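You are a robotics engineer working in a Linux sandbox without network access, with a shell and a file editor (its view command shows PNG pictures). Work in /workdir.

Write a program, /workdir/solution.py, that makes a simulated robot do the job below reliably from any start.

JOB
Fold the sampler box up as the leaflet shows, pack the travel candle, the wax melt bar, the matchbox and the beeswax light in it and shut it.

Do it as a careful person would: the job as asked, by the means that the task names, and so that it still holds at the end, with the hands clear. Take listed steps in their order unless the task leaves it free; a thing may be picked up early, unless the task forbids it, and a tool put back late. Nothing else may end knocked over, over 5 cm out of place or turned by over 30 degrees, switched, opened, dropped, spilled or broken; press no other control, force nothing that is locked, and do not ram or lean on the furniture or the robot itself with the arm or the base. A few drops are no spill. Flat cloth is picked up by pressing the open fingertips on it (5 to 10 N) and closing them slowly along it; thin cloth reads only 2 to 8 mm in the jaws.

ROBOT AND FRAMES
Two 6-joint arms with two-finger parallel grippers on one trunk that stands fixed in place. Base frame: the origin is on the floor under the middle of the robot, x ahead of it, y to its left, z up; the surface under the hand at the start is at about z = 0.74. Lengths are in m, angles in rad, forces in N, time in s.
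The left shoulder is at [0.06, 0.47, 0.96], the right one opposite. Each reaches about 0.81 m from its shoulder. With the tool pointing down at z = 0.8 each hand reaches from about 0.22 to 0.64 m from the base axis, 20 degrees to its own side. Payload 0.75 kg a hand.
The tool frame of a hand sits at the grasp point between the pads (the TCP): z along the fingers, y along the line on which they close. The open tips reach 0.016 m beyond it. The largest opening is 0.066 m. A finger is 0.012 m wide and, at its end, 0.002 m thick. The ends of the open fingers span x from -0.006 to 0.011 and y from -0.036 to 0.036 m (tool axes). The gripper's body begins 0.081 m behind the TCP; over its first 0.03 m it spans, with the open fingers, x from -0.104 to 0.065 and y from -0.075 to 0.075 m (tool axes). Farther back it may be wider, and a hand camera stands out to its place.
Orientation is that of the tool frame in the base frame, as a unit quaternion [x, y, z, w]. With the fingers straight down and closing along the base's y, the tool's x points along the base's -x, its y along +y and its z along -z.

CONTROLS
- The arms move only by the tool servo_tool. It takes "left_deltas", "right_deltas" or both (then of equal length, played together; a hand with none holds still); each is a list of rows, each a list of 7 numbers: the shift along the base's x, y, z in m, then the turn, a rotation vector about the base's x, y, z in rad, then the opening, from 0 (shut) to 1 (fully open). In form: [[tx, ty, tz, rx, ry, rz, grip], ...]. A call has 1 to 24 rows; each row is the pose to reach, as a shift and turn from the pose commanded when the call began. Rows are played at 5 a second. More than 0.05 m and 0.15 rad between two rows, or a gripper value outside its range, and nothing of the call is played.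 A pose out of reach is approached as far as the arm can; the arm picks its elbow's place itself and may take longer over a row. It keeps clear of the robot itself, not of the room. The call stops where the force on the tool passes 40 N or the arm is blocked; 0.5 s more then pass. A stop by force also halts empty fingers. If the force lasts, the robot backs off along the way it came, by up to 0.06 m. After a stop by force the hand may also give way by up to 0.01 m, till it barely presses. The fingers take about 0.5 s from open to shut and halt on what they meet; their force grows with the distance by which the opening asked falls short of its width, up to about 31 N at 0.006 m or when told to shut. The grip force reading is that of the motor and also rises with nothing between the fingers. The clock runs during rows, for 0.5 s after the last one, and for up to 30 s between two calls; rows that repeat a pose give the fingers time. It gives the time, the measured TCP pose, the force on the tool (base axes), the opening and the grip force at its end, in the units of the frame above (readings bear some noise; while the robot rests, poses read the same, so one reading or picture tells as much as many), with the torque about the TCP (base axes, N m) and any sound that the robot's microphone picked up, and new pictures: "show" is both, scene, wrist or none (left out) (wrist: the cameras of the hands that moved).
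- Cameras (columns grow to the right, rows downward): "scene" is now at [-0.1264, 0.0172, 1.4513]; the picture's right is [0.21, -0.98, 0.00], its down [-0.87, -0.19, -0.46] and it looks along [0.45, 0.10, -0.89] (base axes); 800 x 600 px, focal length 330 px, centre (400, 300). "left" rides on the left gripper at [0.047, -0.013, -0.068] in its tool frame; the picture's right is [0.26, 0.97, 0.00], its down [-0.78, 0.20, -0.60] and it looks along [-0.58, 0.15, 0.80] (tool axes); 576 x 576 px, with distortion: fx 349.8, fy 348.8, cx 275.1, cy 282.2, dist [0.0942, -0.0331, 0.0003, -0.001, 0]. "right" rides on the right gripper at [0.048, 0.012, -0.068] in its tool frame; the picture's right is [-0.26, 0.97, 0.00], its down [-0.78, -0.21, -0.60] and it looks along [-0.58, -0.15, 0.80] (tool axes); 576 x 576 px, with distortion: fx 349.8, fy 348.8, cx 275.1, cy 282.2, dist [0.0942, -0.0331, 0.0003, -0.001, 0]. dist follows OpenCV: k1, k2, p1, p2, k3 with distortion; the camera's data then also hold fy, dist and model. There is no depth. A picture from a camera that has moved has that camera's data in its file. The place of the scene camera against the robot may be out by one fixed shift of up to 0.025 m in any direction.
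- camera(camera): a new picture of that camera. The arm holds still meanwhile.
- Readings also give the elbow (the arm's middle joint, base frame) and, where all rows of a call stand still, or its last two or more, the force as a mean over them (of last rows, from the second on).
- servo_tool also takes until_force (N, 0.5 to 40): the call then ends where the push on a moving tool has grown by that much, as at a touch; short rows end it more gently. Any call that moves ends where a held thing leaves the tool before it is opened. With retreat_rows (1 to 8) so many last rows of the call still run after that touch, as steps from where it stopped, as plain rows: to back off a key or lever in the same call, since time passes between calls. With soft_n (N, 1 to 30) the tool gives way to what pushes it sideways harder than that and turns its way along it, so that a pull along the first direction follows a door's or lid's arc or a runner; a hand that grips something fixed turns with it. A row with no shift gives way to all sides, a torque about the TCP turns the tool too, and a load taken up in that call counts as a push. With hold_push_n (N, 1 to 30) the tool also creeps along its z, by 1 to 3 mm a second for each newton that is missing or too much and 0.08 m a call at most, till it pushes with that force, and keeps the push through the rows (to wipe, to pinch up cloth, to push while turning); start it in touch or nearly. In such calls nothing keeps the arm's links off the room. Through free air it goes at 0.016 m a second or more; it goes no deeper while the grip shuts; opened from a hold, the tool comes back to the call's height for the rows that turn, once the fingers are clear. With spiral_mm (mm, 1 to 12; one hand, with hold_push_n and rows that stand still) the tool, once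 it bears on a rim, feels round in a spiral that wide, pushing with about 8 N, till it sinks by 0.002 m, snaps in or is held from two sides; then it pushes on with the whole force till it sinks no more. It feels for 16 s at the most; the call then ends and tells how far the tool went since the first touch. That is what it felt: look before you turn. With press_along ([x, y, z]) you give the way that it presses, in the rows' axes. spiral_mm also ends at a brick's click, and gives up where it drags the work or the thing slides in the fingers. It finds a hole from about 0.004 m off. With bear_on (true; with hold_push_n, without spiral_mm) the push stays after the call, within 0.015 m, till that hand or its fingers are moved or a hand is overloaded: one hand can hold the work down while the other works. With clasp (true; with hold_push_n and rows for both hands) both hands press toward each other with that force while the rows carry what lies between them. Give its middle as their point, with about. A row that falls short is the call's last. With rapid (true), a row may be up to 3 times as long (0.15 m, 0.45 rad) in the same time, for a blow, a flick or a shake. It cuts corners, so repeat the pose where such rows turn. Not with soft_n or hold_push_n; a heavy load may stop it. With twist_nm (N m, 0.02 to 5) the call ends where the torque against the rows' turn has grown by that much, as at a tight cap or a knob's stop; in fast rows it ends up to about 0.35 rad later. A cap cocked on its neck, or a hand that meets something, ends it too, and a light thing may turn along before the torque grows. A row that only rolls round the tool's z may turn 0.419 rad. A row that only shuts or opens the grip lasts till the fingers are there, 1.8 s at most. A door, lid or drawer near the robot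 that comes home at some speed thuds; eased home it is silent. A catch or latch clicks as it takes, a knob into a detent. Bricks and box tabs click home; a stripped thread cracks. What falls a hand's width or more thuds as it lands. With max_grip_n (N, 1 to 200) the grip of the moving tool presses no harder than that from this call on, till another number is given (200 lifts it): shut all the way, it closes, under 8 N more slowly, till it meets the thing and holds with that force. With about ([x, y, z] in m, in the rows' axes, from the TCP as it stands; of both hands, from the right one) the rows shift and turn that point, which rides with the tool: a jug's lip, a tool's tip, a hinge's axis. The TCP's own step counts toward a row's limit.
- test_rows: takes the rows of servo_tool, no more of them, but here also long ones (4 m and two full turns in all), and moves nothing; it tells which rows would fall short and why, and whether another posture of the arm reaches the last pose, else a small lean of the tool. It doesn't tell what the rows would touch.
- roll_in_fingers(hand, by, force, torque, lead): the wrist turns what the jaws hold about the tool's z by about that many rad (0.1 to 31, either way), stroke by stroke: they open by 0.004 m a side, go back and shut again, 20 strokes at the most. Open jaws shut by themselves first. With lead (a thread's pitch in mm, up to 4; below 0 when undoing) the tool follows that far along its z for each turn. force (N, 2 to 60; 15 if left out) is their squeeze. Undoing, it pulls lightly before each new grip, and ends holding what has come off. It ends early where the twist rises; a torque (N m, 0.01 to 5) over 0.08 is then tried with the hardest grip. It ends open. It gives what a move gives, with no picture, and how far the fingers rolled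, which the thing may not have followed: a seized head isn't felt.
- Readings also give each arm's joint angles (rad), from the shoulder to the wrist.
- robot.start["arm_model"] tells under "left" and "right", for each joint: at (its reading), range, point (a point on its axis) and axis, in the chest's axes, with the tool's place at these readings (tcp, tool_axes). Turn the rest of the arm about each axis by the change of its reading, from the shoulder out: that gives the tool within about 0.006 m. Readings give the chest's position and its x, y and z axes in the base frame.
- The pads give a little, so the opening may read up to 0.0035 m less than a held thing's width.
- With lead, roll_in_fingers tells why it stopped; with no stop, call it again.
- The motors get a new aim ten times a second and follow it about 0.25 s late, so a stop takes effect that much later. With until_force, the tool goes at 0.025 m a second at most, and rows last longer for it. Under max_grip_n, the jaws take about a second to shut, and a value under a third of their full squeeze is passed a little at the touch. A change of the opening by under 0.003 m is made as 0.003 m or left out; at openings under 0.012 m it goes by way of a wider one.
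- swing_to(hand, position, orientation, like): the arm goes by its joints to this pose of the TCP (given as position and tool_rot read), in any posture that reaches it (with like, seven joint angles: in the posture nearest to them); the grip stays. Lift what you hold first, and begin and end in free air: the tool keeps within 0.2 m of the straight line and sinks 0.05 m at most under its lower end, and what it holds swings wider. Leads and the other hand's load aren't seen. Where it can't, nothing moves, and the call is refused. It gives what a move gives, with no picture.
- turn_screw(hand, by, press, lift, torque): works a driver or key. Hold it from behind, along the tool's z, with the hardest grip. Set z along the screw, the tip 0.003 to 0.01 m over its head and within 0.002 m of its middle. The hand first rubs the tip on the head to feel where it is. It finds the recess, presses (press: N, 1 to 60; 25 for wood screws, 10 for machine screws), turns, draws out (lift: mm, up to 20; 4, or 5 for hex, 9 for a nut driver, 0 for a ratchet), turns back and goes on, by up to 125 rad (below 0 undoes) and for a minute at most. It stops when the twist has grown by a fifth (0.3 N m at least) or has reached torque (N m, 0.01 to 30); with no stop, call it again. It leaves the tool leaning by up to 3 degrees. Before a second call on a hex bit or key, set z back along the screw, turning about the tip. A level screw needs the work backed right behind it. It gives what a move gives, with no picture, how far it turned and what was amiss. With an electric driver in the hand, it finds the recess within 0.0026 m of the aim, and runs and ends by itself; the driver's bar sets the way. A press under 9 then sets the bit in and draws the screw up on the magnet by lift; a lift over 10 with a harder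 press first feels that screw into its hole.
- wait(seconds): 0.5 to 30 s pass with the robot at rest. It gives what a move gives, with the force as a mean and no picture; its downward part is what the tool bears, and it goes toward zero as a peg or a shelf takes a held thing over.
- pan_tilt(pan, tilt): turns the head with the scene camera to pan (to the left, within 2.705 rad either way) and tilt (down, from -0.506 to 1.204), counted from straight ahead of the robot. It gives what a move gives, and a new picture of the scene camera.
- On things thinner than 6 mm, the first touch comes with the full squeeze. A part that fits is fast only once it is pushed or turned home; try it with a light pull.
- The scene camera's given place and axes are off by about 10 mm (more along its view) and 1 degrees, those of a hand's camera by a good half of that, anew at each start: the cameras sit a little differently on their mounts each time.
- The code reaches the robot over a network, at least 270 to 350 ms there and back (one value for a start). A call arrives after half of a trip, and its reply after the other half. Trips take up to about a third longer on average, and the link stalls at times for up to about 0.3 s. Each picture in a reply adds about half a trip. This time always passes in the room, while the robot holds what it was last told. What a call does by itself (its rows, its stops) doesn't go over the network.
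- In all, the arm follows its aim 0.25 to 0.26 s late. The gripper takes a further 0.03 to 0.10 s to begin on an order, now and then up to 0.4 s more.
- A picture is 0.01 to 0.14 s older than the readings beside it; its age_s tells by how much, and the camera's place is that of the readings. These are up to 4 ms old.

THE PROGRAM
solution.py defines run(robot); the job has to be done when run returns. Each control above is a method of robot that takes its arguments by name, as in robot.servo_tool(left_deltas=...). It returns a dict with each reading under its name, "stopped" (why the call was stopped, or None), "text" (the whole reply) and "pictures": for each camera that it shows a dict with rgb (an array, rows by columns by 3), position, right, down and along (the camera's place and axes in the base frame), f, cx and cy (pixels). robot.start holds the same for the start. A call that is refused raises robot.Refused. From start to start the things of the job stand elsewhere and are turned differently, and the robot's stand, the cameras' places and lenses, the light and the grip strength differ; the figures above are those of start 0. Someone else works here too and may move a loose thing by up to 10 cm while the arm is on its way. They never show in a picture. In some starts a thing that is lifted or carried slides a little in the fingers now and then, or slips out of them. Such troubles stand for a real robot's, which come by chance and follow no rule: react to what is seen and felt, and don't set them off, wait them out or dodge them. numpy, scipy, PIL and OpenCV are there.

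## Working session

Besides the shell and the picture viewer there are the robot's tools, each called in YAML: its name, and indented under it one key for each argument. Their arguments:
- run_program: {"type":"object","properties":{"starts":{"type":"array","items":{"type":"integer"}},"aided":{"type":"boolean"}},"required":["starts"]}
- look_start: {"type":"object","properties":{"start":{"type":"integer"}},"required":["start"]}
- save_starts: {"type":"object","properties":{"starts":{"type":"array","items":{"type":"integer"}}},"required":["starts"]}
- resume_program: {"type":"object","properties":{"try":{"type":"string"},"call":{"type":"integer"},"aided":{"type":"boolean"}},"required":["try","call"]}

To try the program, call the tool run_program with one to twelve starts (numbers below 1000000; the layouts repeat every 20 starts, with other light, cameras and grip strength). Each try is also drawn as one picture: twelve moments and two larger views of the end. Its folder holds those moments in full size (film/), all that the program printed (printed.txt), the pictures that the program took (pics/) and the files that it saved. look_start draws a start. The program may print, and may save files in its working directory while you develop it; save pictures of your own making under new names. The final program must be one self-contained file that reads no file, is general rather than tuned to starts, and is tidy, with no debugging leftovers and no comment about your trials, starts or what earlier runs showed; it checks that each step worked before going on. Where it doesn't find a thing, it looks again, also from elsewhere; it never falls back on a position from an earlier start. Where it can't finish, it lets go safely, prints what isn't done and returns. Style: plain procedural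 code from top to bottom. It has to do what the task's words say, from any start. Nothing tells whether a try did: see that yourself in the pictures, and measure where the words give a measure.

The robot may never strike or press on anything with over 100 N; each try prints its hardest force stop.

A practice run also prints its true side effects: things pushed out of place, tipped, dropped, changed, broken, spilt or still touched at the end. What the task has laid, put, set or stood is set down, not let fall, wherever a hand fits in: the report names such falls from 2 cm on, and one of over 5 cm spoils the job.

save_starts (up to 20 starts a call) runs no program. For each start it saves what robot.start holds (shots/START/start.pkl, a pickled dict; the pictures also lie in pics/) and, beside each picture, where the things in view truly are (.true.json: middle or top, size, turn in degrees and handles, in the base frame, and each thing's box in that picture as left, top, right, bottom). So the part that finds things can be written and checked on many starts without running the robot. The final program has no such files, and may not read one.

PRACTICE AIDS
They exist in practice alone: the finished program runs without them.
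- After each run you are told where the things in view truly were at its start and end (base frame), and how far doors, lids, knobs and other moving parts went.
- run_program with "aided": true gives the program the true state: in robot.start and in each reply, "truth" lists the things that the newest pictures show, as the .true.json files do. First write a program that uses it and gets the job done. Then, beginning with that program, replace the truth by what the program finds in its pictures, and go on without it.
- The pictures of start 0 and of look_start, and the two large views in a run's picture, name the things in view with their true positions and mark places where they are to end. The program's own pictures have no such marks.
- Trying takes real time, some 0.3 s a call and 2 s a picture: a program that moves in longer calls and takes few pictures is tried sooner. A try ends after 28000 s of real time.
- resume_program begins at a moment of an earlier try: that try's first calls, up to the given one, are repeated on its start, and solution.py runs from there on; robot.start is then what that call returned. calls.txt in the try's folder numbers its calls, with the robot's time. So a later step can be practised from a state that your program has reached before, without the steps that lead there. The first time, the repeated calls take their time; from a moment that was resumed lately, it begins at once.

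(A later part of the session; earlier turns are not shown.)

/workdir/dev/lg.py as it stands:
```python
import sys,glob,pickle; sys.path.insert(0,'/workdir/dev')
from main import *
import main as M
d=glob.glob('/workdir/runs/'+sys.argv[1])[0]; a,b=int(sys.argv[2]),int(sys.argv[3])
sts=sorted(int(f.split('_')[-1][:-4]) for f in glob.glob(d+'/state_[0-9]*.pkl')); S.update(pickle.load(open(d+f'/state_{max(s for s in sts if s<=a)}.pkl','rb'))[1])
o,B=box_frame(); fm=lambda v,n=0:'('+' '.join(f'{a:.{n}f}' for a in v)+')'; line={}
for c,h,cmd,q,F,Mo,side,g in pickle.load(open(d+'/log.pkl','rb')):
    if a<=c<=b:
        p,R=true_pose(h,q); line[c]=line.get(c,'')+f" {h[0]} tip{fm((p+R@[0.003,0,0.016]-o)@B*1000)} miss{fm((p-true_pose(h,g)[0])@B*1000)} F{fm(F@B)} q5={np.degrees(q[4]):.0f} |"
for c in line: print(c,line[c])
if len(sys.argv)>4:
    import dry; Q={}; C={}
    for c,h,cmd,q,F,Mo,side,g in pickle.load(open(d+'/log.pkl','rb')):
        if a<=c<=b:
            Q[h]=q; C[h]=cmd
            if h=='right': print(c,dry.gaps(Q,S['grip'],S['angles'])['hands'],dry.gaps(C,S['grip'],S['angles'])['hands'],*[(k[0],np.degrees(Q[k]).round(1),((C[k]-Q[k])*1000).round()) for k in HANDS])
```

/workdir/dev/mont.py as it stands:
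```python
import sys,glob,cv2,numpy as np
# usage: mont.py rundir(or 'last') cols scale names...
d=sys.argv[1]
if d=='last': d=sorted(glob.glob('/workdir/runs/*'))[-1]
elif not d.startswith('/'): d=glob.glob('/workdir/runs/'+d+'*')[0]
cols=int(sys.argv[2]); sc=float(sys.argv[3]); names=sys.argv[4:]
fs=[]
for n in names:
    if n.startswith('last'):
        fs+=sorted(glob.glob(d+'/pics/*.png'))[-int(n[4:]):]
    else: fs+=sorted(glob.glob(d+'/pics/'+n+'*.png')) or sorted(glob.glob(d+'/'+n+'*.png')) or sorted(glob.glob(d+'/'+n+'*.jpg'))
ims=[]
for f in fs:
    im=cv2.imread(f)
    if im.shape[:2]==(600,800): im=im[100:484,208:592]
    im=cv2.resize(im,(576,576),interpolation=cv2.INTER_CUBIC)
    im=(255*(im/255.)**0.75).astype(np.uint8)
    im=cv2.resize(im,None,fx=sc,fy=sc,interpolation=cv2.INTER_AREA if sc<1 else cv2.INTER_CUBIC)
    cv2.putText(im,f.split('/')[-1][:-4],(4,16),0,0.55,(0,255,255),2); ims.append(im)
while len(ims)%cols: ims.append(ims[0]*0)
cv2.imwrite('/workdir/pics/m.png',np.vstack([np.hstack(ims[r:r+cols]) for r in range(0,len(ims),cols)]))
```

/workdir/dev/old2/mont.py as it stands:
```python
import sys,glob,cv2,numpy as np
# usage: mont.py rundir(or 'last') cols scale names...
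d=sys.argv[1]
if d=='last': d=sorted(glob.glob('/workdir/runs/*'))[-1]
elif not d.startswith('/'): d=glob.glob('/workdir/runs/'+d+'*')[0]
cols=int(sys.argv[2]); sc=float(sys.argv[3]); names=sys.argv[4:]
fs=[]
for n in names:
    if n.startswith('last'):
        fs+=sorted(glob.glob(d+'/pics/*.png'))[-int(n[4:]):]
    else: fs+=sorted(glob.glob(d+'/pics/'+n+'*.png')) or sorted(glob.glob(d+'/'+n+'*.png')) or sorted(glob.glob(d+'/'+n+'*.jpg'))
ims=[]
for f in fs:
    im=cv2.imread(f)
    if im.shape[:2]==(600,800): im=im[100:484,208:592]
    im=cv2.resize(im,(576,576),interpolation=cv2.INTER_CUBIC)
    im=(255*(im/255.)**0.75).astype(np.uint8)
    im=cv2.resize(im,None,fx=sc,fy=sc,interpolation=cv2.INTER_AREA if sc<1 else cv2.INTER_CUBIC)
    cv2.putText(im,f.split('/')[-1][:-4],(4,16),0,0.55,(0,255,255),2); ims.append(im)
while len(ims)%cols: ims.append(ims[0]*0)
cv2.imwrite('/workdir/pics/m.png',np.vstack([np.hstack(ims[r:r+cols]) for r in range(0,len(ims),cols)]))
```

run_program:
  starts: [1,4,18,7,12,9]
  aided: true

```text
start 1: the program ran to its end; ended at 297 s after 153 calls; force stops 1, the hardest at 40 N; side effects: sampler is still touched; picture: runs/096_start1/film.png
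truly, at the start (base frame, m): sampler box middle [0.482, -0.072, 0.741], turned 29.0 degrees; travel candle middle [0.351, -0.288, 0.75], turned -129.0 degrees; sampler box inside top [0.481, -0.07, 0.743], turned 29.0 degrees; wax melt bar middle [0.398, -0.398, 0.749], turned 7.0 degrees; matchbox middle [0.568, -0.365, 0.748], turned 47.0 degrees; beeswax light middle [0.467, 0.344, 0.749], turned 11.0 degrees; sampler box left front ear middle [0.438, -0.22, 0.741], turned to -0.0 degrees (shut 90.0, open 0.0); sampler box left lid wing middle [0.291, 0.062, 0.741], turned to 0.0 degrees (shut 90.0, open 0.0); sampler box left back ear middle [0.333, -0.034, 0.741], turned to 0.0 degrees (shut 90.0, open 0.0); sampler box lid middle [0.38, 0.109, 0.741], turned to 0.0 degrees (shut 90.0, open 0.0); sampler box back wall middle [0.43, 0.021, 0.741], turned to -0.0 degrees (shut 90.0, open 0.0); sampler box inner wall middle [0.561, -0.213, 0.741], turned to 0.0 degrees (shut 90.0, open 0.0); sampler box left side middle [0.385, -0.127, 0.741], turned to 0.0 degrees (shut 90.0, open 0.0); sampler box wall top middle [0.548, -0.189, 0.741], turned to -0.0 degrees (shut 90.0, open 0.0); sampler box front wall middle [0.534, -0.164, 0.741], turned to -0.0 degrees (shut 90.0, open 0.0); sampler box lid flap middle [0.333, 0.193, 0.741], turned to 0.0 degrees (shut 90.0, open 0.0)
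truly, at the end (base frame, m): sampler box middle [0.431, -0.08, 0.741], turned -3.0 degrees; travel candle middle [0.317, -0.322, 0.75], turned -128.0 degrees; sampler box inside top [0.431, -0.079, 0.743], turned -3.0 degrees; wax melt bar middle [0.398, -0.398, 0.749], turned 7.0 degrees; matchbox middle [0.568, -0.365, 0.748], turned 47.0 degrees; sampler box left side middle [0.32, -0.074, 0.745], turned to 7.6 degrees (shut 90.0, open 0.0); sampler box right side middle [0.537, -0.086, 0.757], turned to 38.2 degrees (shut 90.0, open 0.0); sampler box left back ear middle [0.327, 0.032, 0.745], turned to 0.2 degrees (shut 90.0, open 0.0); sampler box front wall middle [0.425, -0.186, 0.742], turned to 0.7 degrees (shut 90.0, open 0.0); sampler box right front ear middle [0.53, -0.194, 0.757], turned to -0.0 degrees (shut 90.0, open 0.0); sampler box wall top middle [0.423, -0.214, 0.742], turned to 0.3 degrees (shut 90.0, open 0.0); sampler box left front ear middle [0.314, -0.181, 0.745], turned to 0.0 degrees (shut 90.0, open 0.0); sampler box back wall middle [0.437, 0.026, 0.742], turned to 0.0 degrees (shut 90.0, open 0.0); sampler box right back ear middle [0.543, 0.019, 0.757], turned to 0.1 degrees (shut 90.0, open 0.0); sampler box inner wall middle [0.421, -0.242, 0.743], turned to -0.1 degrees (shut 90.0, open 0.0); sampler box left lid wing middle [0.343, 0.136, 0.742], turned to 0.3 degrees (shut 90.0, open 0.0)
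truly, parts that move: sampler box left front ear turns from 90 (shut) to 0 (open) degrees: -0 at the start, -0 to 0.1 on the way, 0 at the end; sampler box left lid wing turns from 90 (shut) to 0 (open) degrees: 0 at the start, 0 to 0.4 on the way, 0.3 at the end; sampler box left back ear turns from 90 (shut) to 0 (open) degrees: 0 at the start, 0 to 0.2 on the way, 0.2 at the end; sampler box lid turns from 90 (shut) to 0 (open) degrees: 0 at the start, -0.1 to 0.1 on the way, -0.1 at the end; sampler box back wall turns from 90 (shut) to 0 (open) degrees: -0 at the start, -0.1 to 0.2 on the way, 0 at the end; sampler box inner wall turns from 90 (shut) to 0 (open) degrees: 0 at the start, -0.1 to 0 on the way, -0.1 at the end; sampler box left side turns from 90 (shut) to 0 (open) degrees: 0 at the start, 0 to 7.6 on the way, 7.6 at the end; sampler box wall top turns from 90 (shut) to 0 (open) degrees: -0 at the start, -0 to 0.6 on the way, 0.3 at the end
raise sides: the right hand cannot reach [ 0.535 -0.086  0.766]
raise sides: the move was stopped: stopped in row 7 (right hand): the force on the tool passed its limit at 40 N (the readings are from after the stop); the commanded pose is now the measured one
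False

start 4: the program ran to its end; ended at 827 s after 378 calls; force stops 1, the hardest at 40 N; side effects: sampler is still touched; sampler front is still touched; sampler roll is still touched; sampler inner is still touched; picture: runs/096_start4/film.png
truly, at the start (base frame, m): sampler box middle [0.453, 0.16, 0.741], turned 168.0 degrees; travel candle middle [0.602, -0.297, 0.75], turned 148.0 degrees; sampler box inside top [0.452, 0.158, 0.743], turned 168.0 degrees; wax melt bar middle [0.513, -0.352, 0.749], turned -99.0 degrees; matchbox middle [0.359, -0.276, 0.748], turned -160.0 degrees; beeswax light middle [0.444, 0.404, 0.749], turned -39.0 degrees; sampler box right back ear middle [0.323, 0.079, 0.741], turned to 0.0 degrees (shut 90.0, open 0.0); sampler box right side middle [0.344, 0.182, 0.741], turned to 0.0 degrees (shut 90.0, open 0.0); sampler box back wall middle [0.431, 0.056, 0.741], turned to -0.0 degrees (shut 90.0, open 0.0); sampler box right lid wing middle [0.312, -0.026, 0.741], turned to 0.0 degrees (shut 90.0, open 0.0); sampler box lid middle [0.411, -0.043, 0.741], turned to 0.0 degrees (shut 90.0, open 0.0); sampler box right front ear middle [0.366, 0.287, 0.741], turned to -0.0 degrees (shut 90.0, open 0.0); sampler box lid flap middle [0.392, -0.138, 0.741], turned to 0.0 degrees (shut 90.0, open 0.0); sampler box front wall middle [0.474, 0.264, 0.741], turned to -0.0 degrees (shut 90.0, open 0.0); sampler box left back ear middle [0.54, 0.034, 0.741], turned to 0.0 degrees (shut 90.0, open 0.0); sampler box left side middle [0.562, 0.138, 0.741], turned to 0.0 degrees (shut 90.0, open 0.0)
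truly, at the end (base frame, m): sampler box middle [0.428, 0.0, 0.812], turned 180.0 degrees; travel candle middle [0.602, -0.297, 0.75], turned 148.0 degrees; sampler box inside top [0.427, -0.002, 0.814], turned 180.0 degrees; wax melt bar middle [0.551, -0.391, 0.749], turned -173.0 degrees; matchbox middle [0.359, -0.412, 0.748], turned -171.0 degrees; beeswax light middle [0.444, 0.404, 0.749], turned -39.0 degrees; sampler box front wall middle [0.428, 0.084, 0.837], turned to 84.2 degrees (shut 90.0, open 0.0); sampler box inner wall middle [0.427, 0.065, 0.855], turned to 116.8 degrees (shut 90.0, open 0.0); sampler box wall top middle [0.427, 0.086, 0.864], turned to 10.6 degrees (shut 90.0, open 0.0); sampler box right front ear middle [0.369, 0.079, 0.837], turned to 89.0 degrees (shut 90.0, open 0.0); sampler box left front ear middle [0.486, 0.078, 0.838], turned to 89.0 degrees (shut 90.0, open 0.0); sampler box lid flap middle [0.426, -0.304, 0.805], turned to 1.2 degrees (shut 90.0, open 0.0); sampler box lid middle [0.426, -0.207, 0.808], turned to -0.6 degrees (shut 90.0, open 0.0); sampler box right side middle [0.34, 0.0, 0.836], turned to 87.7 degrees (shut 90.0, open 0.0); sampler box left side middle [0.515, -0.001, 0.838], turned to 87.7 degrees (shut 90.0, open 0.0); sampler box right lid wing middle [0.325, -0.21, 0.807], turned to 0.2 degrees (shut 90.0, open 0.0)
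truly, parts that move: sampler box right back ear turns from 90 (shut) to 0 (open) degrees: 0 at the start, -19.9 to 142.2 on the way, 71.7 at the end; sampler box right side turns from 90 (shut) to 0 (open) degrees: 0 at the start, 0 to 143.5 on the way, 87.7 at the end; sampler box back wall turns from 90 (shut) to 0 (open) degrees: -0 at the start, -1.7 to 3.3 on the way, -1.6 at the end; sampler box right lid wing turns from 90 (shut) to 0 (open) degrees: 0 at the start, 0 to 0.2 on the way, 0.2 at the end; sampler box lid turns from 90 (shut) to 0 (open) degrees: 0 at the start, -0.7 to 1 on the way, -0.6 at the end; sampler box right front ear turns from 90 (shut) to 0 (open) degrees: -0 at the start, -19.9 to 145.5 on the way, 89 at the end; sampler box lid flap turns from 90 (shut) to 0 (open) degrees: 0 at the start, 0 to 1.4 on the way, 1.2 at the end; sampler box front wall turns from 90 (shut) to 0 (open) degrees: -0 at the start, -1.5 to 91.1 on the way, 84.2 at the end
raise sides: the move was stopped: stopped in row 7 (left hand): the force on the tool passed its limit at 40 N (the readings are from after the stop); the commanded pose is now the measured one
roll front: the inner wall's tabs have not clicked home
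roll front: the inner wall's tabs have not clicked home
False

start 18: the program ran to its end; ended at 893 s after 435 calls; force stops 2, the hardest at 40 N; side effects: sampler is still touched; sampler left back ear is still touched; picture: runs/096_start18/film.png
truly, at the start (base frame, m): sampler box middle [0.33, 0.031, 0.741], turned 175.0 degrees; travel candle middle [0.303, -0.377, 0.75], turned 62.0 degrees; sampler box inside top [0.33, 0.029, 0.743], turned 175.0 degrees; wax melt bar middle [0.657, -0.252, 0.749], turned 48.0 degrees; matchbox middle [0.478, -0.328, 0.748], turned -47.0 degrees; beeswax light middle [0.55, 0.284, 0.749], turned 149.0 degrees; sampler box front wall middle [0.339, 0.137, 0.741], turned to -0.0 degrees (shut 90.0, open 0.0); sampler box wall top middle [0.341, 0.164, 0.741], turned to -0.0 degrees (shut 90.0, open 0.0); sampler box left side middle [0.441, 0.022, 0.741], turned to 0.0 degrees (shut 90.0, open 0.0); sampler box left front ear middle [0.449, 0.129, 0.741], turned to -0.0 degrees (shut 90.0, open 0.0); sampler box inner wall middle [0.343, 0.192, 0.741], turned to 0.0 degrees (shut 90.0, open 0.0); sampler box right side middle [0.219, 0.04, 0.741], turned to 0.0 degrees (shut 90.0, open 0.0); sampler box right front ear middle [0.228, 0.147, 0.741], turned to -0.0 degrees (shut 90.0, open 0.0); sampler box back wall middle [0.321, -0.075, 0.741], turned to -0.0 degrees (shut 90.0, open 0.0); sampler box left back ear middle [0.432, -0.084, 0.741], turned to 0.0 degrees (shut 90.0, open 0.0); sampler box right back ear middle [0.211, -0.066, 0.741], turned to 0.0 degrees (shut 90.0, open 0.0)
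truly, at the end (base frame, m): sampler box middle [0.415, -0.028, 0.741], turned -179.0 degrees; travel candle middle [0.303, -0.377, 0.75], turned 62.0 degrees; sampler box inside top [0.415, -0.03, 0.743], turned -179.0 degrees; wax melt bar middle [0.657, -0.252, 0.749], turned 48.0 degrees; matchbox middle [0.551, -0.361, 0.748], turned 11.0 degrees; beeswax light middle [0.55, 0.284, 0.749], turned 149.0 degrees; sampler box back wall middle [0.416, -0.135, 0.742], turned to 0.2 degrees (shut 90.0, open 0.0); sampler box left back ear middle [0.48, -0.117, 0.768], turned to 66.6 degrees (shut 90.0, open 0.0); sampler box right front ear middle [0.353, 0.054, 0.77], turned to 81.3 degrees (shut 90.0, open 0.0); sampler box right back ear middle [0.35, -0.119, 0.769], turned to 64.0 degrees (shut 90.0, open 0.0); sampler box front wall middle [0.414, 0.077, 0.747], turned to 12.6 degrees (shut 90.0, open 0.0); sampler box wall top middle [0.414, 0.104, 0.754], turned to 16.6 degrees (shut 90.0, open 0.0); sampler box left side middle [0.504, -0.028, 0.766], turned to 83.7 degrees (shut 90.0, open 0.0); sampler box left front ear middle [0.474, 0.052, 0.769], turned to 87.8 degrees (shut 90.0, open 0.0); sampler box inner wall middle [0.414, 0.126, 0.771], turned to 10.2 degrees (shut 90.0, open 0.0); sampler box right side middle [0.325, -0.029, 0.766], turned to 81.7 degrees (shut 90.0, open 0.0)
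truly, parts that move: sampler box front wall turns from 90 (shut) to 0 (open) degrees: -0 at the start, -2.6 to 63.9 on the way, 12.6 at the end; sampler box wall top turns from 90 (shut) to 0 (open) degrees: -0 at the start, -0.7 to 33.5 on the way, 16.6 at the end; sampler box left side turns from 90 (shut) to 0 (open) degrees: 0 at the start, 0 to 146.4 on the way, 83.7 at the end; sampler box left front ear turns from 90 (shut) to 0 (open) degrees: -0 at the start, -27.9 to 152.7 on the way, 87.8 at the end; sampler box inner wall turns from 90 (shut) to 0 (open) degrees: 0 at the start, -0.6 to 22.8 on the way, 10.2 at the end; sampler box right side turns from 90 (shut) to 0 (open) degrees: 0 at the start, 0 to 145.5 on the way, 81.7 at the end; sampler box right front ear turns from 90 (shut) to 0 (open) degrees: -0 at the start, -25.6 to 137.7 on the way, 81.3 at the end; sampler box back wall turns from 90 (shut) to 0 (open) degrees: -0 at the start, -1.2 to 2.1 on the way, 0.2 at the end
raise sides: the move was stopped: stopped in row 7 (left hand): the force on the tool passed its limit at 40 N (the readings are from after the stop); the commanded pose is now the measured one
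roll front: the move was stopped: stopped in row 6 (right hand): the force on the tool passed its limit at 40 N (the readings are from after the stop); the commanded pose is now the measured one
roll front: the front wall does not come up
False

start 7: the program ran to its end; ended at 197 s after 117 calls; force stops 0; side effects: sampler is still touched; picture: runs/096_start7/film.png
truly, at the start (base frame, m): sampler box middle [0.454, 0.077, 0.741], turned 157.0 degrees; travel candle middle [0.511, -0.29, 0.75], turned 103.0 degrees; sampler box inside top [0.454, 0.075, 0.743], turned 157.0 degrees; wax melt bar middle [0.45, -0.385, 0.749], turned 3.0 degrees; matchbox middle [0.655, -0.183, 0.748], turned 8.0 degrees; beeswax light middle [0.423, 0.427, 0.749], turned 41.0 degrees; sampler box right side middle [0.352, 0.121, 0.741], turned to 0.0 degrees (shut 90.0, open 0.0); sampler box right back ear middle [0.31, 0.024, 0.741], turned to 0.0 degrees (shut 90.0, open 0.0); sampler box right front ear middle [0.395, 0.22, 0.741], turned to -0.0 degrees (shut 90.0, open 0.0); sampler box right lid wing middle [0.278, -0.076, 0.741], turned to 0.0 degrees (shut 90.0, open 0.0); sampler box front wall middle [0.497, 0.175, 0.741], turned to -0.0 degrees (shut 90.0, open 0.0); sampler box back wall middle [0.412, -0.02, 0.741], turned to -0.0 degrees (shut 90.0, open 0.0); sampler box lid middle [0.372, -0.113, 0.741], turned to -0.0 degrees (shut 90.0, open 0.0); sampler box lid flap middle [0.333, -0.202, 0.741], turned to 0.0 degrees (shut 90.0, open 0.0); sampler box wall top middle [0.508, 0.2, 0.741], turned to -0.0 degrees (shut 90.0, open 0.0); sampler box inner wall middle [0.519, 0.225, 0.741], turned to 0.0 degrees (shut 90.0, open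 0.0)
truly, at the end (base frame, m): sampler box middle [0.417, 0.072, 0.741], turned 176.0 degrees; travel candle middle [0.546, -0.351, 0.75], turned 102.0 degrees; sampler box inside top [0.417, 0.071, 0.743], turned 176.0 degrees; wax melt bar middle [0.45, -0.432, 0.749], turned 3.0 degrees; matchbox middle [0.655, -0.183, 0.748], turned 8.0 degrees; beeswax light middle [0.423, 0.427, 0.749], turned 41.0 degrees; sampler box left side middle [0.528, 0.064, 0.742], turned to 0.1 degrees (shut 90.0, open 0.0); sampler box back wall middle [0.409, -0.034, 0.741], turned to 0.1 degrees (shut 90.0, open 0.0); sampler box left front ear middle [0.535, 0.172, 0.742], turned to 0.1 degrees (shut 90.0, open 0.0); sampler box right side middle [0.306, 0.08, 0.742], turned to 0.2 degrees (shut 90.0, open 0.0); sampler box right back ear middle [0.298, -0.025, 0.742], turned to 0.2 degrees (shut 90.0, open 0.0); sampler box left back ear middle [0.52, -0.041, 0.742], turned to 0.1 degrees (shut 90.0, open 0.0); sampler box front wall middle [0.425, 0.178, 0.742], turned to 0.2 degrees (shut 90.0, open 0.0); sampler box lid middle [0.402, -0.134, 0.742], turned to -0.1 degrees (shut 90.0, open 0.0); sampler box wall top middle [0.427, 0.206, 0.742], turned to 0.5 degrees (shut 90.0, open 0.0); sampler box right front ear middle [0.314, 0.188, 0.742], turned to 0.2 degrees (shut 90.0, open 0.0)
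truly, parts that move: sampler box right side turns from 90 (shut) to 0 (open) degrees: 0 at the start, 0 to 0.2 on the way, 0.2 at the end; sampler box right back ear turns from 90 (shut) to 0 (open) degrees: 0 at the start, 0 to 0.2 on the way, 0.2 at the end; sampler box right front ear turns from 90 (shut) to 0 (open) degrees: -0 at the start, -0 to 0.2 on the way, 0.2 at the end; sampler box right lid wing turns from 90 (shut) to 0 (open) degrees: 0 at the start, 0 to 0.2 on the way, 0.2 at the end; sampler box front wall turns from 90 (shut) to 0 (open) degrees: -0 at the start, -0.1 to 0.2 on the way, 0.2 at the end; sampler box back wall turns from 90 (shut) to 0 (open) degrees: -0 at the start, -0.1 to 0.1 on the way, 0.1 at the end; sampler box lid turns from 90 (shut) to 0 (open) degrees: -0 at the start, -0.1 to -0 on the way, -0.1 at the end; sampler box lid flap turns from 90 (shut) to 0 (open) degrees: 0 at the start, 0 to 0.2 on the way, 0.2 at the end
raise sides: the left hand cannot reach [0.535 0.09  0.746]
raise sides: the left hand cannot reach [0.535 0.087 0.749]
False

start 12: the program ran to its end; ended at 712 s after 329 calls; force stops 1, the hardest at 44 N; side effects: sampler is still touched; picture: runs/096_start12/film.png
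truly, at the start (base frame, m): sampler box middle [0.407, 0.041, 0.741], turned -4.0 degrees; travel candle middle [0.35, -0.4, 0.75], turned -133.0 degrees; sampler box inside top [0.407, 0.042, 0.743], turned -4.0 degrees; wax melt bar middle [0.498, -0.362, 0.749], turned 61.0 degrees; matchbox middle [0.311, -0.269, 0.748], turned -139.0 degrees; beeswax light middle [0.536, 0.482, 0.749], turned 92.0 degrees; sampler box left side middle [0.296, 0.049, 0.741], turned to 0.0 degrees (shut 90.0, open 0.0); sampler box left back ear middle [0.304, 0.154, 0.741], turned to 0.0 degrees (shut 90.0, open 0.0); sampler box back wall middle [0.415, 0.147, 0.741], turned to -0.0 degrees (shut 90.0, open 0.0); sampler box left front ear middle [0.289, -0.059, 0.741], turned to -0.0 degrees (shut 90.0, open 0.0); sampler box front wall middle [0.399, -0.065, 0.741], turned to -0.0 degrees (shut 90.0, open 0.0); sampler box left lid wing middle [0.321, 0.258, 0.741], turned to 0.0 degrees (shut 90.0, open 0.0); sampler box lid middle [0.422, 0.247, 0.741], turned to 0.0 degrees (shut 90.0, open 0.0); sampler box right side middle [0.518, 0.033, 0.741], turned to 0.0 degrees (shut 90.0, open 0.0); sampler box right back ear middle [0.525, 0.138, 0.741], turned to 0.0 degrees (shut 90.0, open 0.0); sampler box wall top middle [0.397, -0.093, 0.741], turned to -0.0 degrees (shut 90.0, open 0.0)
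truly, at the end (base frame, m): sampler box middle [0.42, 0.023, 0.741], turned -1.0 degrees; travel candle middle [0.35, -0.4, 0.75], turned -133.0 degrees; sampler box inside top [0.42, 0.024, 0.743], turned -1.0 degrees; wax melt bar middle [0.498, -0.362, 0.749], turned 61.0 degrees; matchbox middle [0.322, -0.321, 0.748], turned -149.0 degrees; beeswax light middle [0.536, 0.482, 0.749], turned 92.0 degrees; sampler box back wall middle [0.422, 0.129, 0.741], turned to 0.1 degrees (shut 90.0, open 0.0); sampler box left back ear middle [0.358, 0.113, 0.768], turned to 64.9 degrees (shut 90.0, open 0.0); sampler box left side middle [0.332, 0.024, 0.766], turned to 85.3 degrees (shut 90.0, open 0.0); sampler box right side middle [0.509, 0.021, 0.766], turned to 84.7 degrees (shut 90.0, open 0.0); sampler box inner wall middle [0.419, -0.071, 0.805], turned to 28.6 degrees (shut 90.0, open 0.0); sampler box left front ear middle [0.36, -0.058, 0.768], turned to 83.9 degrees (shut 90.0, open 0.0); sampler box wall top middle [0.419, -0.088, 0.784], turned to 50.2 degrees (shut 90.0, open 0.0); sampler box front wall middle [0.419, -0.074, 0.761], turned to 52.9 degrees (shut 90.0, open 0.0); sampler box lid middle [0.423, 0.23, 0.742], turned to -0.1 degrees (shut 90.0, open 0.0); sampler box left lid wing middle [0.322, 0.234, 0.742], turned to 0.2 degrees (shut 90.0, open 0.0)
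truly, parts that move: sampler box left side turns from 90 (shut) to 0 (open) degrees: 0 at the start, 0 to 147.1 on the way, 85.3 at the end; sampler box left back ear turns from 90 (shut) to 0 (open) degrees: 0 at the start, -28.7 to 140.2 on the way, 64.9 at the end; sampler box back wall turns from 90 (shut) to 0 (open) degrees: -0 at the start, -1.9 to 0.5 on the way, 0.1 at the end; sampler box left front ear turns from 90 (shut) to 0 (open) degrees: -0 at the start, -28.8 to 142 on the way, 83.9 at the end; sampler box front wall turns from 90 (shut) to 0 (open) degrees: -0 at the start, -0.8 to 93.4 on the way, 52.9 at the end; sampler box left lid wing turns from 90 (shut) to 0 (open) degrees: 0 at the start, 0 to 0.3 on the way, 0.2 at the end; sampler box lid turns from 90 (shut) to 0 (open) degrees: 0 at the start, -0.3 to 1.5 on the way, -0.1 at the end; sampler box right side turns from 90 (shut) to 0 (open) degrees: 0 at the start, 0 to 146.8 on the way, 84.7 at the end
roll front: the move was stopped: stopped in row 5 (right hand): the force on the tool passed its limit at 44 N (the readings are from after the stop); the commanded pose is now the measured one
roll front: the box is not seen
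False

start 9: the program ran to its end; ended at 154 s after 79 calls; force stops 0; side effects: sampler is still touched; picture: runs/096_start9/film.png
truly, at the start (base frame, m): sampler box middle [0.46, 0.078, 0.741], turned 166.0 degrees; travel candle middle [0.66, -0.229, 0.75], turned -116.0 degrees; sampler box inside top [0.459, 0.076, 0.743], turned 166.0 degrees; wax melt bar middle [0.37, -0.476, 0.749], turned -136.0 degrees; matchbox middle [0.466, -0.339, 0.748], turned -11.0 degrees; beeswax light middle [0.693, 0.322, 0.749], turned -48.0 degrees; sampler box lid flap middle [0.384, -0.216, 0.741], turned to 0.0 degrees (shut 90.0, open 0.0); sampler box lid middle [0.408, -0.123, 0.741], turned to 0.0 degrees (shut 90.0, open 0.0); sampler box left lid wing middle [0.505, -0.151, 0.741], turned to 0.0 degrees (shut 90.0, open 0.0); sampler box right lid wing middle [0.31, -0.101, 0.741], turned to 0.0 degrees (shut 90.0, open 0.0); sampler box back wall middle [0.433, -0.025, 0.741], turned to -0.0 degrees (shut 90.0, open 0.0); sampler box left back ear middle [0.541, -0.052, 0.741], turned to 0.0 degrees (shut 90.0, open 0.0); sampler box right side middle [0.352, 0.105, 0.741], turned to 0.0 degrees (shut 90.0, open 0.0); sampler box right back ear middle [0.326, 0.003, 0.741], turned to 0.0 degrees (shut 90.0, open 0.0); sampler box right front ear middle [0.379, 0.209, 0.741], turned to -0.0 degrees (shut 90.0, open 0.0); sampler box left side middle [0.568, 0.05, 0.741], turned to 0.0 degrees (shut 90.0, open 0.0)
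truly, at the end (base frame, m): sampler box middle [0.421, 0.073, 0.741], turned 176.0 degrees; travel candle middle [0.66, -0.229, 0.75], turned -116.0 degrees; sampler box inside top [0.421, 0.071, 0.743], turned 176.0 degrees; wax melt bar middle [0.37, -0.476, 0.749], turned -136.0 degrees; matchbox middle [0.491, -0.41, 0.748], turned 6.0 degrees; beeswax light middle [0.693, 0.322, 0.749], turned -48.0 degrees; sampler box left side middle [0.532, 0.066, 0.742], turned to 0.1 degrees (shut 90.0, open 0.0); sampler box back wall middle [0.415, -0.033, 0.741], turned to 0.1 degrees (shut 90.0, open 0.0); sampler box right side middle [0.311, 0.08, 0.742], turned to 0.1 degrees (shut 90.0, open 0.0); sampler box left front ear middle [0.539, 0.173, 0.742], turned to 0.0 degrees (shut 90.0, open 0.0); sampler box right back ear middle [0.304, -0.025, 0.742], turned to 0.1 degrees (shut 90.0, open 0.0); sampler box left back ear middle [0.525, -0.04, 0.742], turned to 0.1 degrees (shut 90.0, open 0.0); sampler box front wall middle [0.428, 0.179, 0.742], turned to 0.0 degrees (shut 90.0, open 0.0); sampler box lid middle [0.408, -0.134, 0.742], turned to -0.1 degrees (shut 90.0, open 0.0); sampler box wall top middle [0.43, 0.207, 0.742], turned to 0.6 degrees (shut 90.0, open 0.0); sampler box right front ear middle [0.318, 0.188, 0.742], turned to 0.0 degrees (shut 90.0, open 0.0)
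truly, parts that move: sampler box lid flap turns from 90 (shut) to 0 (open) degrees: 0 at the start, 0 to 0.1 on the way, 0.1 at the end; sampler box lid turns from 90 (shut) to 0 (open) degrees: 0 at the start, -0.1 to 0 on the way, -0.1 at the end; sampler box left lid wing turns from 90 (shut) to 0 (open) degrees: 0 at the start, 0 to 0.2 on the way, 0.2 at the end; sampler box right lid wing turns from 90 (shut) to 0 (open) degrees: 0 at the start, 0 to 0.1 on the way, 0.1 at the end; sampler box back wall turns from 90 (shut) to 0 (open) degrees: -0 at the start, -0 to 0.1 on the way, 0.1 at the end; sampler box left back ear turns from 90 (shut) to 0 (open) degrees: 0 at the start, 0 to 0.1 on the way, 0.1 at the end; sampler box right side turns from 90 (shut) to 0 (open) degrees: 0 at the start, 0 to 0.1 on the way, 0.1 at the end; sampler box right back ear turns from 90 (shut) to 0 (open) degrees: 0 at the start, 0 to 0.1 on the way, 0.1 at the end
raise sides: the left hand cannot reach [0.539 0.082 0.766]
raise sides: the left hand cannot reach [0.539 0.082 0.766]
False
```

```bash
cd /workdir; for s in 9 7 1; do echo == $s; awk '/raise_sides/{p=1} p' runs/096_start$s/trace.txt | grep -v spy | cut -c1-130 | tail -14; done; grep -h -B3 STOP runs/096_start{4,18}/trace.txt | cut -c1-130 | head -20
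```

```text
== 9
#29 look l 0.98 r=(-0 0 1) d=(-8 1 -0)   
#36 look l 0.98 r=(-0 -0 6) d=(-31 -3 -0)  T: box=(431 75 1 173) 
#38 look r 1.00 r=(0 -0 -0) d=(7 -0 0)   
#45 look l 0.98 r=(0 -0 0) d=(-9 1 0)   
#53 look l 0.98 r=(-0 0 3) d=(-16 1 -0)  T: box=(422 74 1 176) 
#57 look r 1.00 r=(-0 0 1) d=(9 -1 4)   
#62 look l 0.99 r=(1 0 -0) d=(-7 0 -0) side-=1/0  
#63 raise sides: the left hand cannot reach [0.539 0.082 0.766]
#67 find_box 0.92 (422 71 -184) 
#69 look l 0.98 r=(-0 -0 -1) d=(-1 -2 1)   
#72 look r 1.00 r=(-0 -0 0) d=(9 -1 0)   
#78 look l 1.00 r=(0 0 -0) d=(-8 -0 -1) side-=1/0  
#79 raise sides: the left hand cannot reach [0.539 0.082 0.766]
#79 saved z
== 7
#58 look l 0.97 r=(0 -0 -0) d=(-8 -2 0)   
#68 look l 0.99 r=(-0 0 4) d=(-26 1 0)  T: box=(426 76 1 174) 
#70 look r 0.99 r=(0 -0 0) d=(11 4 -0)   
#75 look l 0.96 r=(0 0 -0) d=(-9 -2 -0)   
#83 look l 0.98 r=(-0 -0 2) d=(-14 1 0)  T: box=(418 77 1 176) 
#87 look r 0.99 r=(-0 -0 -0) d=(7 -0 0)   
#91 look l 0.97 r=(0 -0 1) d=(-9 4 -3) side-=0/0  
#96 raise sides: the left hand cannot reach [0.535 0.09  0.746]
#100 find_box 0.92 (420 71 -183) 
#102 look l 0.98 r=(-0 0 -1) d=(-2 -3 3)   
#105 look r 0.98 r=(-0 -0 -1) d=(7 -1 -0)   
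#112 look l 0.97 r=(0 -0 1) d=(-9 7 -3) side-=0/0 T: box=(417 73 0 176) 
#117 raise sides: the left hand cannot reach [0.535 0.087 0.749]
#117 saved z
== 1
#84 look r 0.95 r=(-0 0 -1) d=(-1 3 -3)   
#86 look l 0.98 r=(0 -0 1) d=(-6 -2 1)   
#91 look r 0.92 r=(0 0 -1) d=(-1 1 0)   
#98 look r 0.93 r=(-0 0 -1) d=(-6 1 0)  T: box=(421 -80 1 2) 
#102 look l 1.00 r=(0 -0 2) d=(-7 -5 -1)   
#107 look r 1.00 r=(0 -0 -1) d=(5 -1 3) side+=0/0  
#117 look r 0.99 r=(0 -0 0) d=(1 -1 0) side+=11/12 T: box=(420 -77 0 1) 
#127 look r 0.98 r=(-0 -0 0) d=(1 0 0) side+=38/39  
#134 look r 0.92 r=(-1 0 -0) d=(-0 2 2)   
#139 look l 1.00 r=(-1 0 1) d=(-11 -9 3) side-=0/0  
#146 look l 0.99 r=(0 -0 2) d=(-6 -2 0) side-=4/4 T: box=(423 -79 0 -1) 
#153 STOP stopped in row 7 (right hand): the force on the tool passed its limit 
#153 raise sides: the move was stopped: stopped in row 7 (right hand): the force on the tool passed its limit at 40 N (the reading
#153 saved z
#89 look l 0.93 r=(0 0 -0) d=(1 0 1) side-=37/38  
#96 look l 0.96 r=(-1 -0 -1) d=(-2 -3 -0)   
#103 look r 1.00 r=(-0 0 -1) d=(8 3 -3) side+=0/0  
#107 STOP stopped in row 7 (left hand): the force on the tool passed its limit a
--
#313 raise_front l tip=(7 -41 34) miss=(-6 3 11) F=(-4 2 8) w=0 T:top=71 inner=50 fear+=90 fear-=90 bear-=75
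#315 raise_front l tip=(12 -43 23) miss=(-0 4 5) F=(-1 4 6) w=0 T:front=86 top=84 inner=52 side+=91 bear-=69
#319 look l 0.70 r=(-0 -0 2) d=(-1 5 4) front=39/51 top=74/48 inner=7/28 T:fear+=88 fear-=88  !bear+=82/76 !bear-=87/68
#324 STOP stopped in row 3 (left hand): the held thing left the tool; the comman
#325 STOP stopped in row 2 (left hand): the held thing left the tool; the comman
--
#344 look r 0.64 r=(-0 1 -2) d=(2 1 -3)  T:side+=84 side-=85  !front=40/52 !inner=7/72 !bear-=86/71
#348 look r 0.89 r=(-0 -1 -1) d=(6 -2 2)    !front=40/52 !top=74/25 !inner=7/72 !bear-=86/71
#355 look l 0.88 r=(0 -0 1) d=(-13 -12 2) front=45/52 top=63/25 inner=37/72 T:fear+=86 bear+=76 side-=84  !bear-=86/71
#363 STOP stopped in row 4 (left hand): the held thing left the tool; the comman
#364 STOP stopped in row 1 (left hand): the held thing left the tool; the comman
#368 STOP stopped in row 4 (left hand): the held thing left the tool; the comman
--
#70 look l 0.96 r=(0 1 -0) d=(7 -0 -3)   
#76 look r 0.98 r=(-1 0 1) d=(2 -13 -8) side+=0/0  
```

```bash
cd /workdir; for s in 4 12 18; do echo == $s; awk '/== roll_front/{p=1} p' runs/096_start$s/trace.txt | grep -v "spy\|^#[0-9]* roll front" | cut -c1-150 | head -27; done; grep -h "==" runs/096_start18/trace.txt | tail -3
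```

```text
== 4
#279 == roll_front t=619 real=811
#281 look r 0.95 r=(-0 0 -0) d=(-2 -1 1)   
#285 look r 0.86 r=(-0 -1 -1) d=(7 -2 3)   
#290 F r 39 (1 0 39) hold:934
#291 F r 37 (2 1 36) watch:921 (1.6 -3.2 4.9) (1 1 1 -1 1 -1)
#292 look l 0.91 r=(-2 -1 1) d=(-15 -14 5) front=1/0 top=0/-0 inner=1 T:side+=89 bear+=77 side-=92 bear-=82 box=(410 -20 1 178) tilt=1  !bear-=87/82
#293 F r 36 (2 -1 36) pry:978 (1.5 -3.8 4.5) (1 1 1 -1 1 -1)
#294 F r 35 (2 0 35) pry:979 (1.5 -3.9 4.5) (1 1 1 -1 1 -1)
#296 F r 36 (5 1 36) pry:989 (1.2 -3.3 4.5) (1 1 1 -1 1 -1)
#297 F r 35 (3 -0 35) withdraw:949 (1.2 -4.3 3.6) (1 1 1 -1 1 -1)
#298 F r 35 (3 0 35) watch:921 (1.1 -4.4 3.6) (1 1 1 -1 1 -1)
#299 look l 0.87 r=(-2 -0 0) d=(1 6 -5) front=29/27 top=1/1 inner=0/1 T:back=3 box=(409 -22 5 178) tilt=3  !bear-=87/81
#300 F r 35 (2 0 35) raise_front:1074 (1.2 -5.1 3.5) (1 1 1 -1 1 -1)
#301 F r 36 (2 -0 36) raise_front:1075 (1.2 -5.2 3.4) (1 1 1 -1 1 -1)
#302 F r 36 (3 -4 36) raise_front:1080 (1.2 -5.3 3.4) (1 1 1 -1 1 -1)
#303 raise_front l tip=(4 -129 66) miss=(-2 -0 1) F=(-0 -2 -5) w=0 T:front=48 top=3 inner=3 bear-=80 box=(409 -22 4 178) tilt=3
#304 F r 34 (3 -4 34) raise_front:1080 (1.2 -5.3 3.3) (1 1 1 -1 1 -1)
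#305 raise_front l tip=(6 -87 76) miss=(-2 -1 -1) F=(4 -6 2) w=0 T:front=80 fear+=89 box=(409 -22 4 178) tilt=2
#306 F r 33 (1 -3 33) raise_front:1080 (1.2 -5.3 3.3) (1 1 1 -1 1 -1)
#307 raise_front l tip=(8 -76 75) miss=(-1 -0 -1) F=(5 -6 2) w=0 T:front=89 fear-=90 box=(409 -22 4 178) tilt=2
#309 raise_front l tip=(12 -57 66) miss=(-1 -4 0) F=(8 -10 3) w=0 T:top=49 inner=9 fear+=94 fear-=94 box=(409 -22 3 178) tilt=2
#311 raise_front l tip=(10 -50 54) miss=(-0 -1 4) F=(10 -12 5) w=0 T:top=68 inner=12 back=0 fear+=91 bear-=77 box=(410 -22 0 177)
#312 F r 37 (4 -2 36) raise_front:1082 (1.3 -5.6 2.6) (1 1 1 -1 1 -1)
#313 raise_front l tip=(7 -41 34) miss=(-6 3 11) F=(-4 2 8) w=0 T:top=71 inner=50 fear+=90 fear-=90 bear-=75
#315 raise_front l tip=(12 -43 23) miss=(-0 4 5) F=(-1 4 6) w=0 T:front=86 top=84 inner=52 side+=91 bear-=69
#319 look l 0.70 r=(-0 -0 2) d=(-1 5 4) front=39/51 top=74/48 inner=7/28 T:fear+=88 fear-=88  !bear+=82/76 !bear-=87/68
#324 STOP stopped in row 3 (left hand): the held thing left the tool; the comman
== 12
#237 == roll_front t=525 real=698
#239 look l 0.97 r=(-0 -0 0) d=(0 1 0)   
#243 look l 0.99 r=(0 -0 -0) d=(-5 -1 -3)   
#250 look r 0.91 r=(-0 -0 0) d=(4 -1 1) front=0/0 top=0/-0 inner=0/0 T:bear+=86 bear-=68  !bear-=81/68
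#257 look r 0.91 r=(0 -0 0) d=(1 -2 1) front=0/0 top=2/5 inner=2/-2   !bear-=81/68
#267 look r 0.91 r=(-0 -0 0) d=(0 -2 1) front=27/26 top=5/10 inner=6/1   !bear-=81/68
#271 raise_front r tip=(-5 -128 64) miss=(2 -1 -2) F=(-0 -3 -4) w=0 T:front=48 top=14 inner=3
#273 raise_front r tip=(-6 -86 74) miss=(2 -3 -2) F=(-5 -6 3) w=0 T:front=82 fear-=88
#275 raise_front r tip=(-7 -75 73) miss=(2 -2 -1) F=(-5 -7 3) w=0 T:front=91 top=17 fear+=91 side-=83 fear-=91
#277 raise_front r tip=(-7 -60 64) miss=(6 -6 -0) F=(-6 -12 5) w=0 T:front=93 top=52 inner=10 fear+=122 fear-=118
#279 raise_front r tip=(-6 -52 59) miss=(5 -3 9) F=(-9 -15 12) w=0 T:top=68 fear+=126
#280 STOP stopped in row 5 (right hand): the force on the tool passed its limit 
#284 find_box 0.81 (423 57 -4) T:bear-=65 box=(422 57 0 -4)
#286 look l 0.82 r=(0 0 0) d=(1 -2 2)  T:front=53 inner=1 fear-=84  !front=35/53 !inner=8/1 !bear-=80/65
#294 look l 0.83 r=(-0 0 1) d=(-3 3 0)  T: box=(418 21 1 0)  !front=37/52 !inner=9/1 !bear-=79/65
#298 look l 0.93 r=(-0 -1 -0) d=(-5 -1 -3)  T:top=40 fear+=88  !front=37/52 !top=9/40 !inner=9/1 !bear-=79/65
#305 look r 0.84 r=(0 -0 1) d=(4 -1 -0) front=52/52 top=40/39 inner=1/1 T:bear+=82 box=(421 22 0 -1)  !bear-=79/65
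#309 raise_front r tip=(-8 -93 76) miss=(1 -1 1) F=(-6 -5 2) w=0 T:front=67
#311 raise_front r tip=(-7 -70 71) miss=(2 -1 2) F=(-5 -5 3) w=0 T:front=83 top=49 fear-=88
#313 raise_front r tip=(-7 -65 69) miss=(2 -1 2) F=(-6 -6 3) w=0 T:front=87 top=53 inner=3 fear+=89 fear-=92
#315 raise_front r tip=(-9 -54 62) miss=(3 -3 3) F=(-8 -12 5) w=0 T:front=91 top=65 inner=9 fear+=101 fear-=99
#317 raise_front r tip=(-7 -49 58) miss=(4 1 8) F=(-9 -11 8) w=0 T:inner=19
#319 raise_front r tip=(-10 -43 29) miss=(3 2 6) F=(3 3 5) w=0 T:front=88 top=87 inner=45 side+=89 fear+=90 side-=89 fear-=90
#321 raise_front r tip=(-12 -44 23) miss=(1 3 6) F=(2 4 5) w=0 T:top=89 inner=51
#325 look r 0.49 FAILED r=(-0 -0 1) d=(-0 25 2) front=93/53 top=34/50 inner=1/29 T:side+=85 fear+=88 side-=85 fear-=84  !bear-=79/65
#325 find_box 0.22 (430 0 -4) 
#325 look r 0.51 FAILED r=(-0 -0 -2) d=(5 7 3) front=93/53 top=30/50 inner=5/29   !bear-=79/65
== 18
#250 == roll_front t=563 real=722
#252 look r 0.92 r=(-1 0 -0) d=(0 0 2)   
#256 look r 0.97 r=(-1 -0 -1) d=(14 -6 7)   
#261 F r 38 (-2 1 38) hold:934
#262 F r 38 (-1 1 38) watch:921 (1.0 -2.2 5.0) (-1 1 1 -1 1 -1)
#263 look l 0.93 r=(1 -1 2) d=(-11 17 -7) front=0/0 top=0/-0 inner=0/0 T:side+=88 bear+=76 side-=92 bear-=83 box=(411 -22 2 -180) tilt=1  !side-=85/92
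#264 F r 36 (-2 2 36) pry:978 (1.1 -2.9 5.0) (-1 1 1 -1 1 -1)
#265 F r 37 (-2 1 36) pry:979 (1.1 -3.0 4.9) (-1 1 1 -1 1 -1)
#266 F r 35 (-2 1 35) pry:979 (1.1 -3.0 4.9) (-1 1 1 -1 1 -1)
#267 F r 35 (-2 0 35) pry:979 (1.2 -3.1 4.9) (-1 1 1 -1 1 -1)
#268 F r 36 (-2 1 36) pry:979 (1.2 -3.2 4.9) (-1 1 1 -1 1 -1)
#270 F r 36 (-2 -0 36) pry:989 (1.3 -2.8 4.6) (-1 1 1 -1 1 -1)
#271 F r 35 (-3 2 35) withdraw:949 (1.2 -3.1 4.7) (-1 1 1 -1 1 -1)
#272 F r 37 (-2 2 37) watch:921 (1.2 -3.4 4.6) (-1 1 1 -1 1 -1)
#273 look l 0.91 r=(1 -0 0) d=(-1 -2 -1) front=0/-1 top=0/-1 inner=0/-0 T:back=2 bear-=81 box=(412 -22 3 -180) tilt=2  !side-=87/92
#276 STOP stopped in row 6 (right hand): the force on the tool passed its limit 
#280 find_box 0.95 (422 -30 -178) T:back=-0 bear+=64 box=(416 -24 0 -179)
#282 look r 0.79 r=(1 0 0) d=(3 0 -7)  T:side+=84 side-=85 bear-=76  !bear+=79/64 !bear-=83/76
#286 look r 0.98 r=(-0 -0 -1) d=(13 -7 7)  T:front=1  !bear+=79/64 !bear-=83/76
#292 look l 0.97 r=(1 0 2) d=(-7 14 5) front=0/1 top=0/-0 inner=0/-0 T:bear-=67  !bear+=79/64 !bear-=83/67
#301 look l 0.94 r=(1 -0 0) d=(1 0 -1) front=0/0 top=5/7 inner=7/5 T: box=(415 -27 0 -179)  !bear+=79/64 !bear-=83/66
#312 look l 0.94 r=(0 -0 0) d=(-1 1 -0) front=30/29 top=6/9 inner=11/8 T:side+=82  !bear+=79/64 !bear-=83/67
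#317 raise_front l tip=(10 -120 64) miss=(3 2 -4) F=(1 -1 -4) w=0 T:front=22 top=12 box=(415 -30 0 -179)
#319 raise_front l tip=(12 -79 73) miss=(3 1 -3) F=(5 -5 2) w=0 
#321 raise_front l tip=(12 -70 70) miss=(3 1 -3) F=(4 -5 2) w=0 
#323 raise_front l tip=(17 -51 60) miss=(4 2 -3) F=(5 -8 1) w=0 
#325 raise_front l tip=(14 -48 47) miss=(3 2 -3) F=(6 -7 0) w=0 
#162 == fold_ears front t=336 real=420
#207 == fold_ears back t=454 real=572
#250 == roll_front t=563 real=722
```

```bash
cd /workdir; python dev/lg.py 096_start4 319 338 | sed 's/q5=[0-9-]*//g' | cut -c1-125; cat dev/t36.py; grep -n "hold(b" dev/old2/*.py dev/main_v0.py 2>/dev/null | head; grep -h "side[+-]=" runs/066*/printed.txt runs/070*/printed.txt | tail -5 | cut -c1-200
```

```text
320  l tip(4 -99 36) miss(-1 -2 0) F(6 -2 2)  | r tip(8 41 7) miss(-9 -8 24) F(-4 -2 30)  |
321  l tip(7 -92 41) miss(2 1 0) F(2 -1 -3)  | r tip(8 41 7) miss(-9 -8 24) F(-3 -2 30)  |
322  l tip(5 -62 62) miss(-5 -10 -3) F(11 -18 7)  | r tip(8 41 6) miss(-13 -2 21) F(-2 7 29)  |
323  l tip(8 -61 35) miss(-3 -10 1) F(13 -20 10)  | r tip(7 41 6) miss(-12 -3 22) F(-2 5 31)  |
324  l tip(8 -64 28) miss(-3 -10 10) F(-6 6 1)  | r tip(7 41 7) miss(-12 -4 23) F(1 0 6)  |
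325  l tip(8 -65 19) miss(-3 -8 2) F(3 -3 1)  | r tip(7 41 6) miss(-12 -4 22) F(1 3 6)  |
326  l tip(8 -65 18) miss(-3 -7 1) F(9 -18 10)  | r tip(7 41 6) miss(-12 -4 23) F(-1 7 23)  |
327  l tip(7 -66 14) miss(1 -2 -1) F(-2 2 5)  | r tip(7 41 6) miss(-11 -7 24) F(1 5 26)  |
328  l tip(7 -67 13) miss(1 -2 -2) F(-1 2 5)  | r tip(7 103 91) miss(0 1 -5) F(-4 -5 -4)  |
329  l tip(7 -68 3) miss(0 1 -0) F(3 -6 7)  | r tip(8 105 92) miss(1 2 1) F(-4 -3 -4)  |
330  l tip(5 -66 10) miss(0 2 2) F(-3 4 -3)  | r tip(8 105 92) miss(1 2 1) F(-4 -3 -3)  |
331  l tip(5 -76 5) miss(0 -1 -5) F(-10 11 -4)  | r tip(9 105 92) miss(1 2 1) F(-4 -3 -2)  |
332  l tip(6 -84 5) miss(1 1 -3) F(-9 10 -3)  | r tip(9 105 92) miss(1 3 1) F(-3 -3 -3)  |
333  l tip(6 -84 4) miss(-2 3 7) F(-2 2 0)  | r tip(8 105 93) miss(1 3 2) F(-1 -3 -3)  |
334  l tip(5 -85 2) miss(-4 4 9) F(-4 5 18)  | r tip(8 105 93) miss(1 3 2) F(-2 -2 -4)  |
335  l tip(5 -84 2) miss(-0 0 0) F(-6 7 -1)  | r tip(8 105 94) miss(1 3 2) F(-1 -1 -2)  |
336  l tip(5 -85 67) miss(-0 -1 -5) F(1 -2 -4)  | r tip(8 105 94) miss(1 3 2) F(-2 -2 -3)  |
337  l tip(4 -85 70) miss(-1 1 3) F(-1 1 -4)  | r tip(-4 222 124) miss(2 1 1) F(-5 -4 -2)  |
338  l tip(4 -85 71) miss(-1 1 4) F(-2 2 -3)  | r tip(-8 250 129) miss(3 2 -1) F(-2 -1 -3)  |
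import sys; sys.path.insert(0,'/workdir/dev')
from dry import *
patch(); M.pushing=lambda h,w,*a:w
f,b,n=dry(2,check=False); S["box"]=station(SIDES_AT)
def record(hand,fn):
    rows=[]; old=M.drive
    def d(paths,**o):
        for r in schedule(paths):
            if hand in r: rows.append((r[hand][1],r[hand][3]))
        old(paths,**o)
    M.drive=d; fn(); M.drive=old; return rows
def worker(hand,name,edge,R,R2,view):
    S['angles']={}; park(hand); travel(hand,at(view[0],view[1]),1)
    rows=record(hand,lambda:(M.pry(hand,name,edge,R,{name:80.},20,0.5),M.watch(hand,*view),M.sweep(hand,name,edge,R2,150)))
    P=np.vstack([np.vstack(list(cloud(hand,q,g).values()))[::2] for q,g in rows[::2]])
    inward=-box_frame()[1]@outward(name)
    return cKDTree(np.vstack([P,P+0.012*inward]))
def holder(hand,point,R,opening,tree):
    park(hand)
    try: travel(hand,at(point,R,opening),opening)
    except Failed: return None
    q=S['goal'][hand]; C=cloud(hand,q,opening); pts=forward(hand,q)[2]
    d=min((tree.query(v[::2])[0].min(),k) for k,v in C.items()); low=min(v[:,2].min() for k,v in C.items() if k!='finger')-TABLE
    return round(d[0]*1000),d[1],round(np.degrees(q[4])),round((0.608-np.linalg.norm(pts[4]-pts[1]))*1000),round(low*1000)
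if sys.argv[1]=='near':
  for sl in (-18,-26):
    R=slant(-8*n,sl,Y); tree=worker(b,('side',n),mm(136*n,25,0),R,R,(mm(105*n,100,80),R))
    for y in (-5,-15):
        for h,d in ((92,26),(92,36),(92,44),(270,-26),(270,-34),(110,26),(110,36),(75,26),(75,36),(290,-30),(250,-30)):
            print(sl,y,(h,d),holder(f,mm(-45*n,y,2.8),lean(h,d),1,tree))
else:
    R=slant(8*n,25,-Y); tree=worker(f,('side',-n),mm(-136*n,-15,0),R,slant(0,25,-Y),(mm(-105*n,-90,80),R))
    for x in (30,40):
        for h,d in ((-80,28),(-80,36),(-80,44),(-95,28),(-95,36),(-65,36),(100,-28),(90,-34),(115,-30)):
            print(x,(h,d),holder(b,mm(x*n,40,2.8),lean(h,d),1,tree))
dev/old2/t13.py:11:        travel(f,at(V(100*s,-150,100),slant(0,0,-Y)),0); hold(b,V(0,20,2.8),slant(0,-28,Y)); LOG.clear()
dev/old2/t15.py:8:    T('hold',lambda:hold(b,V(*hp,2.8),lean(*hl)))
#394 pried l tip=(7.7 -75.5 89.9) miss=(-2.3 -4.6 -0.1) F=(7 -9 2) w=66.0  TRUE front=60 top=20 inner=10 side+=86 fear+=85 box=(414 -26 0) 179
#403 inner l tip=(10.0 -47.2 34.6) miss=(-2.8 4.9 9.0) F=(-3 4 8) w=0.0  TRUE top=99 inner=25 side+=90 fear+=93 box=(414 -26 0) 179
```

```bash
cd /workdir; python dev/mont.py 096_start4 3 0.7 fit0319 fit0344 fit0355
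```

```text
(no output)
```

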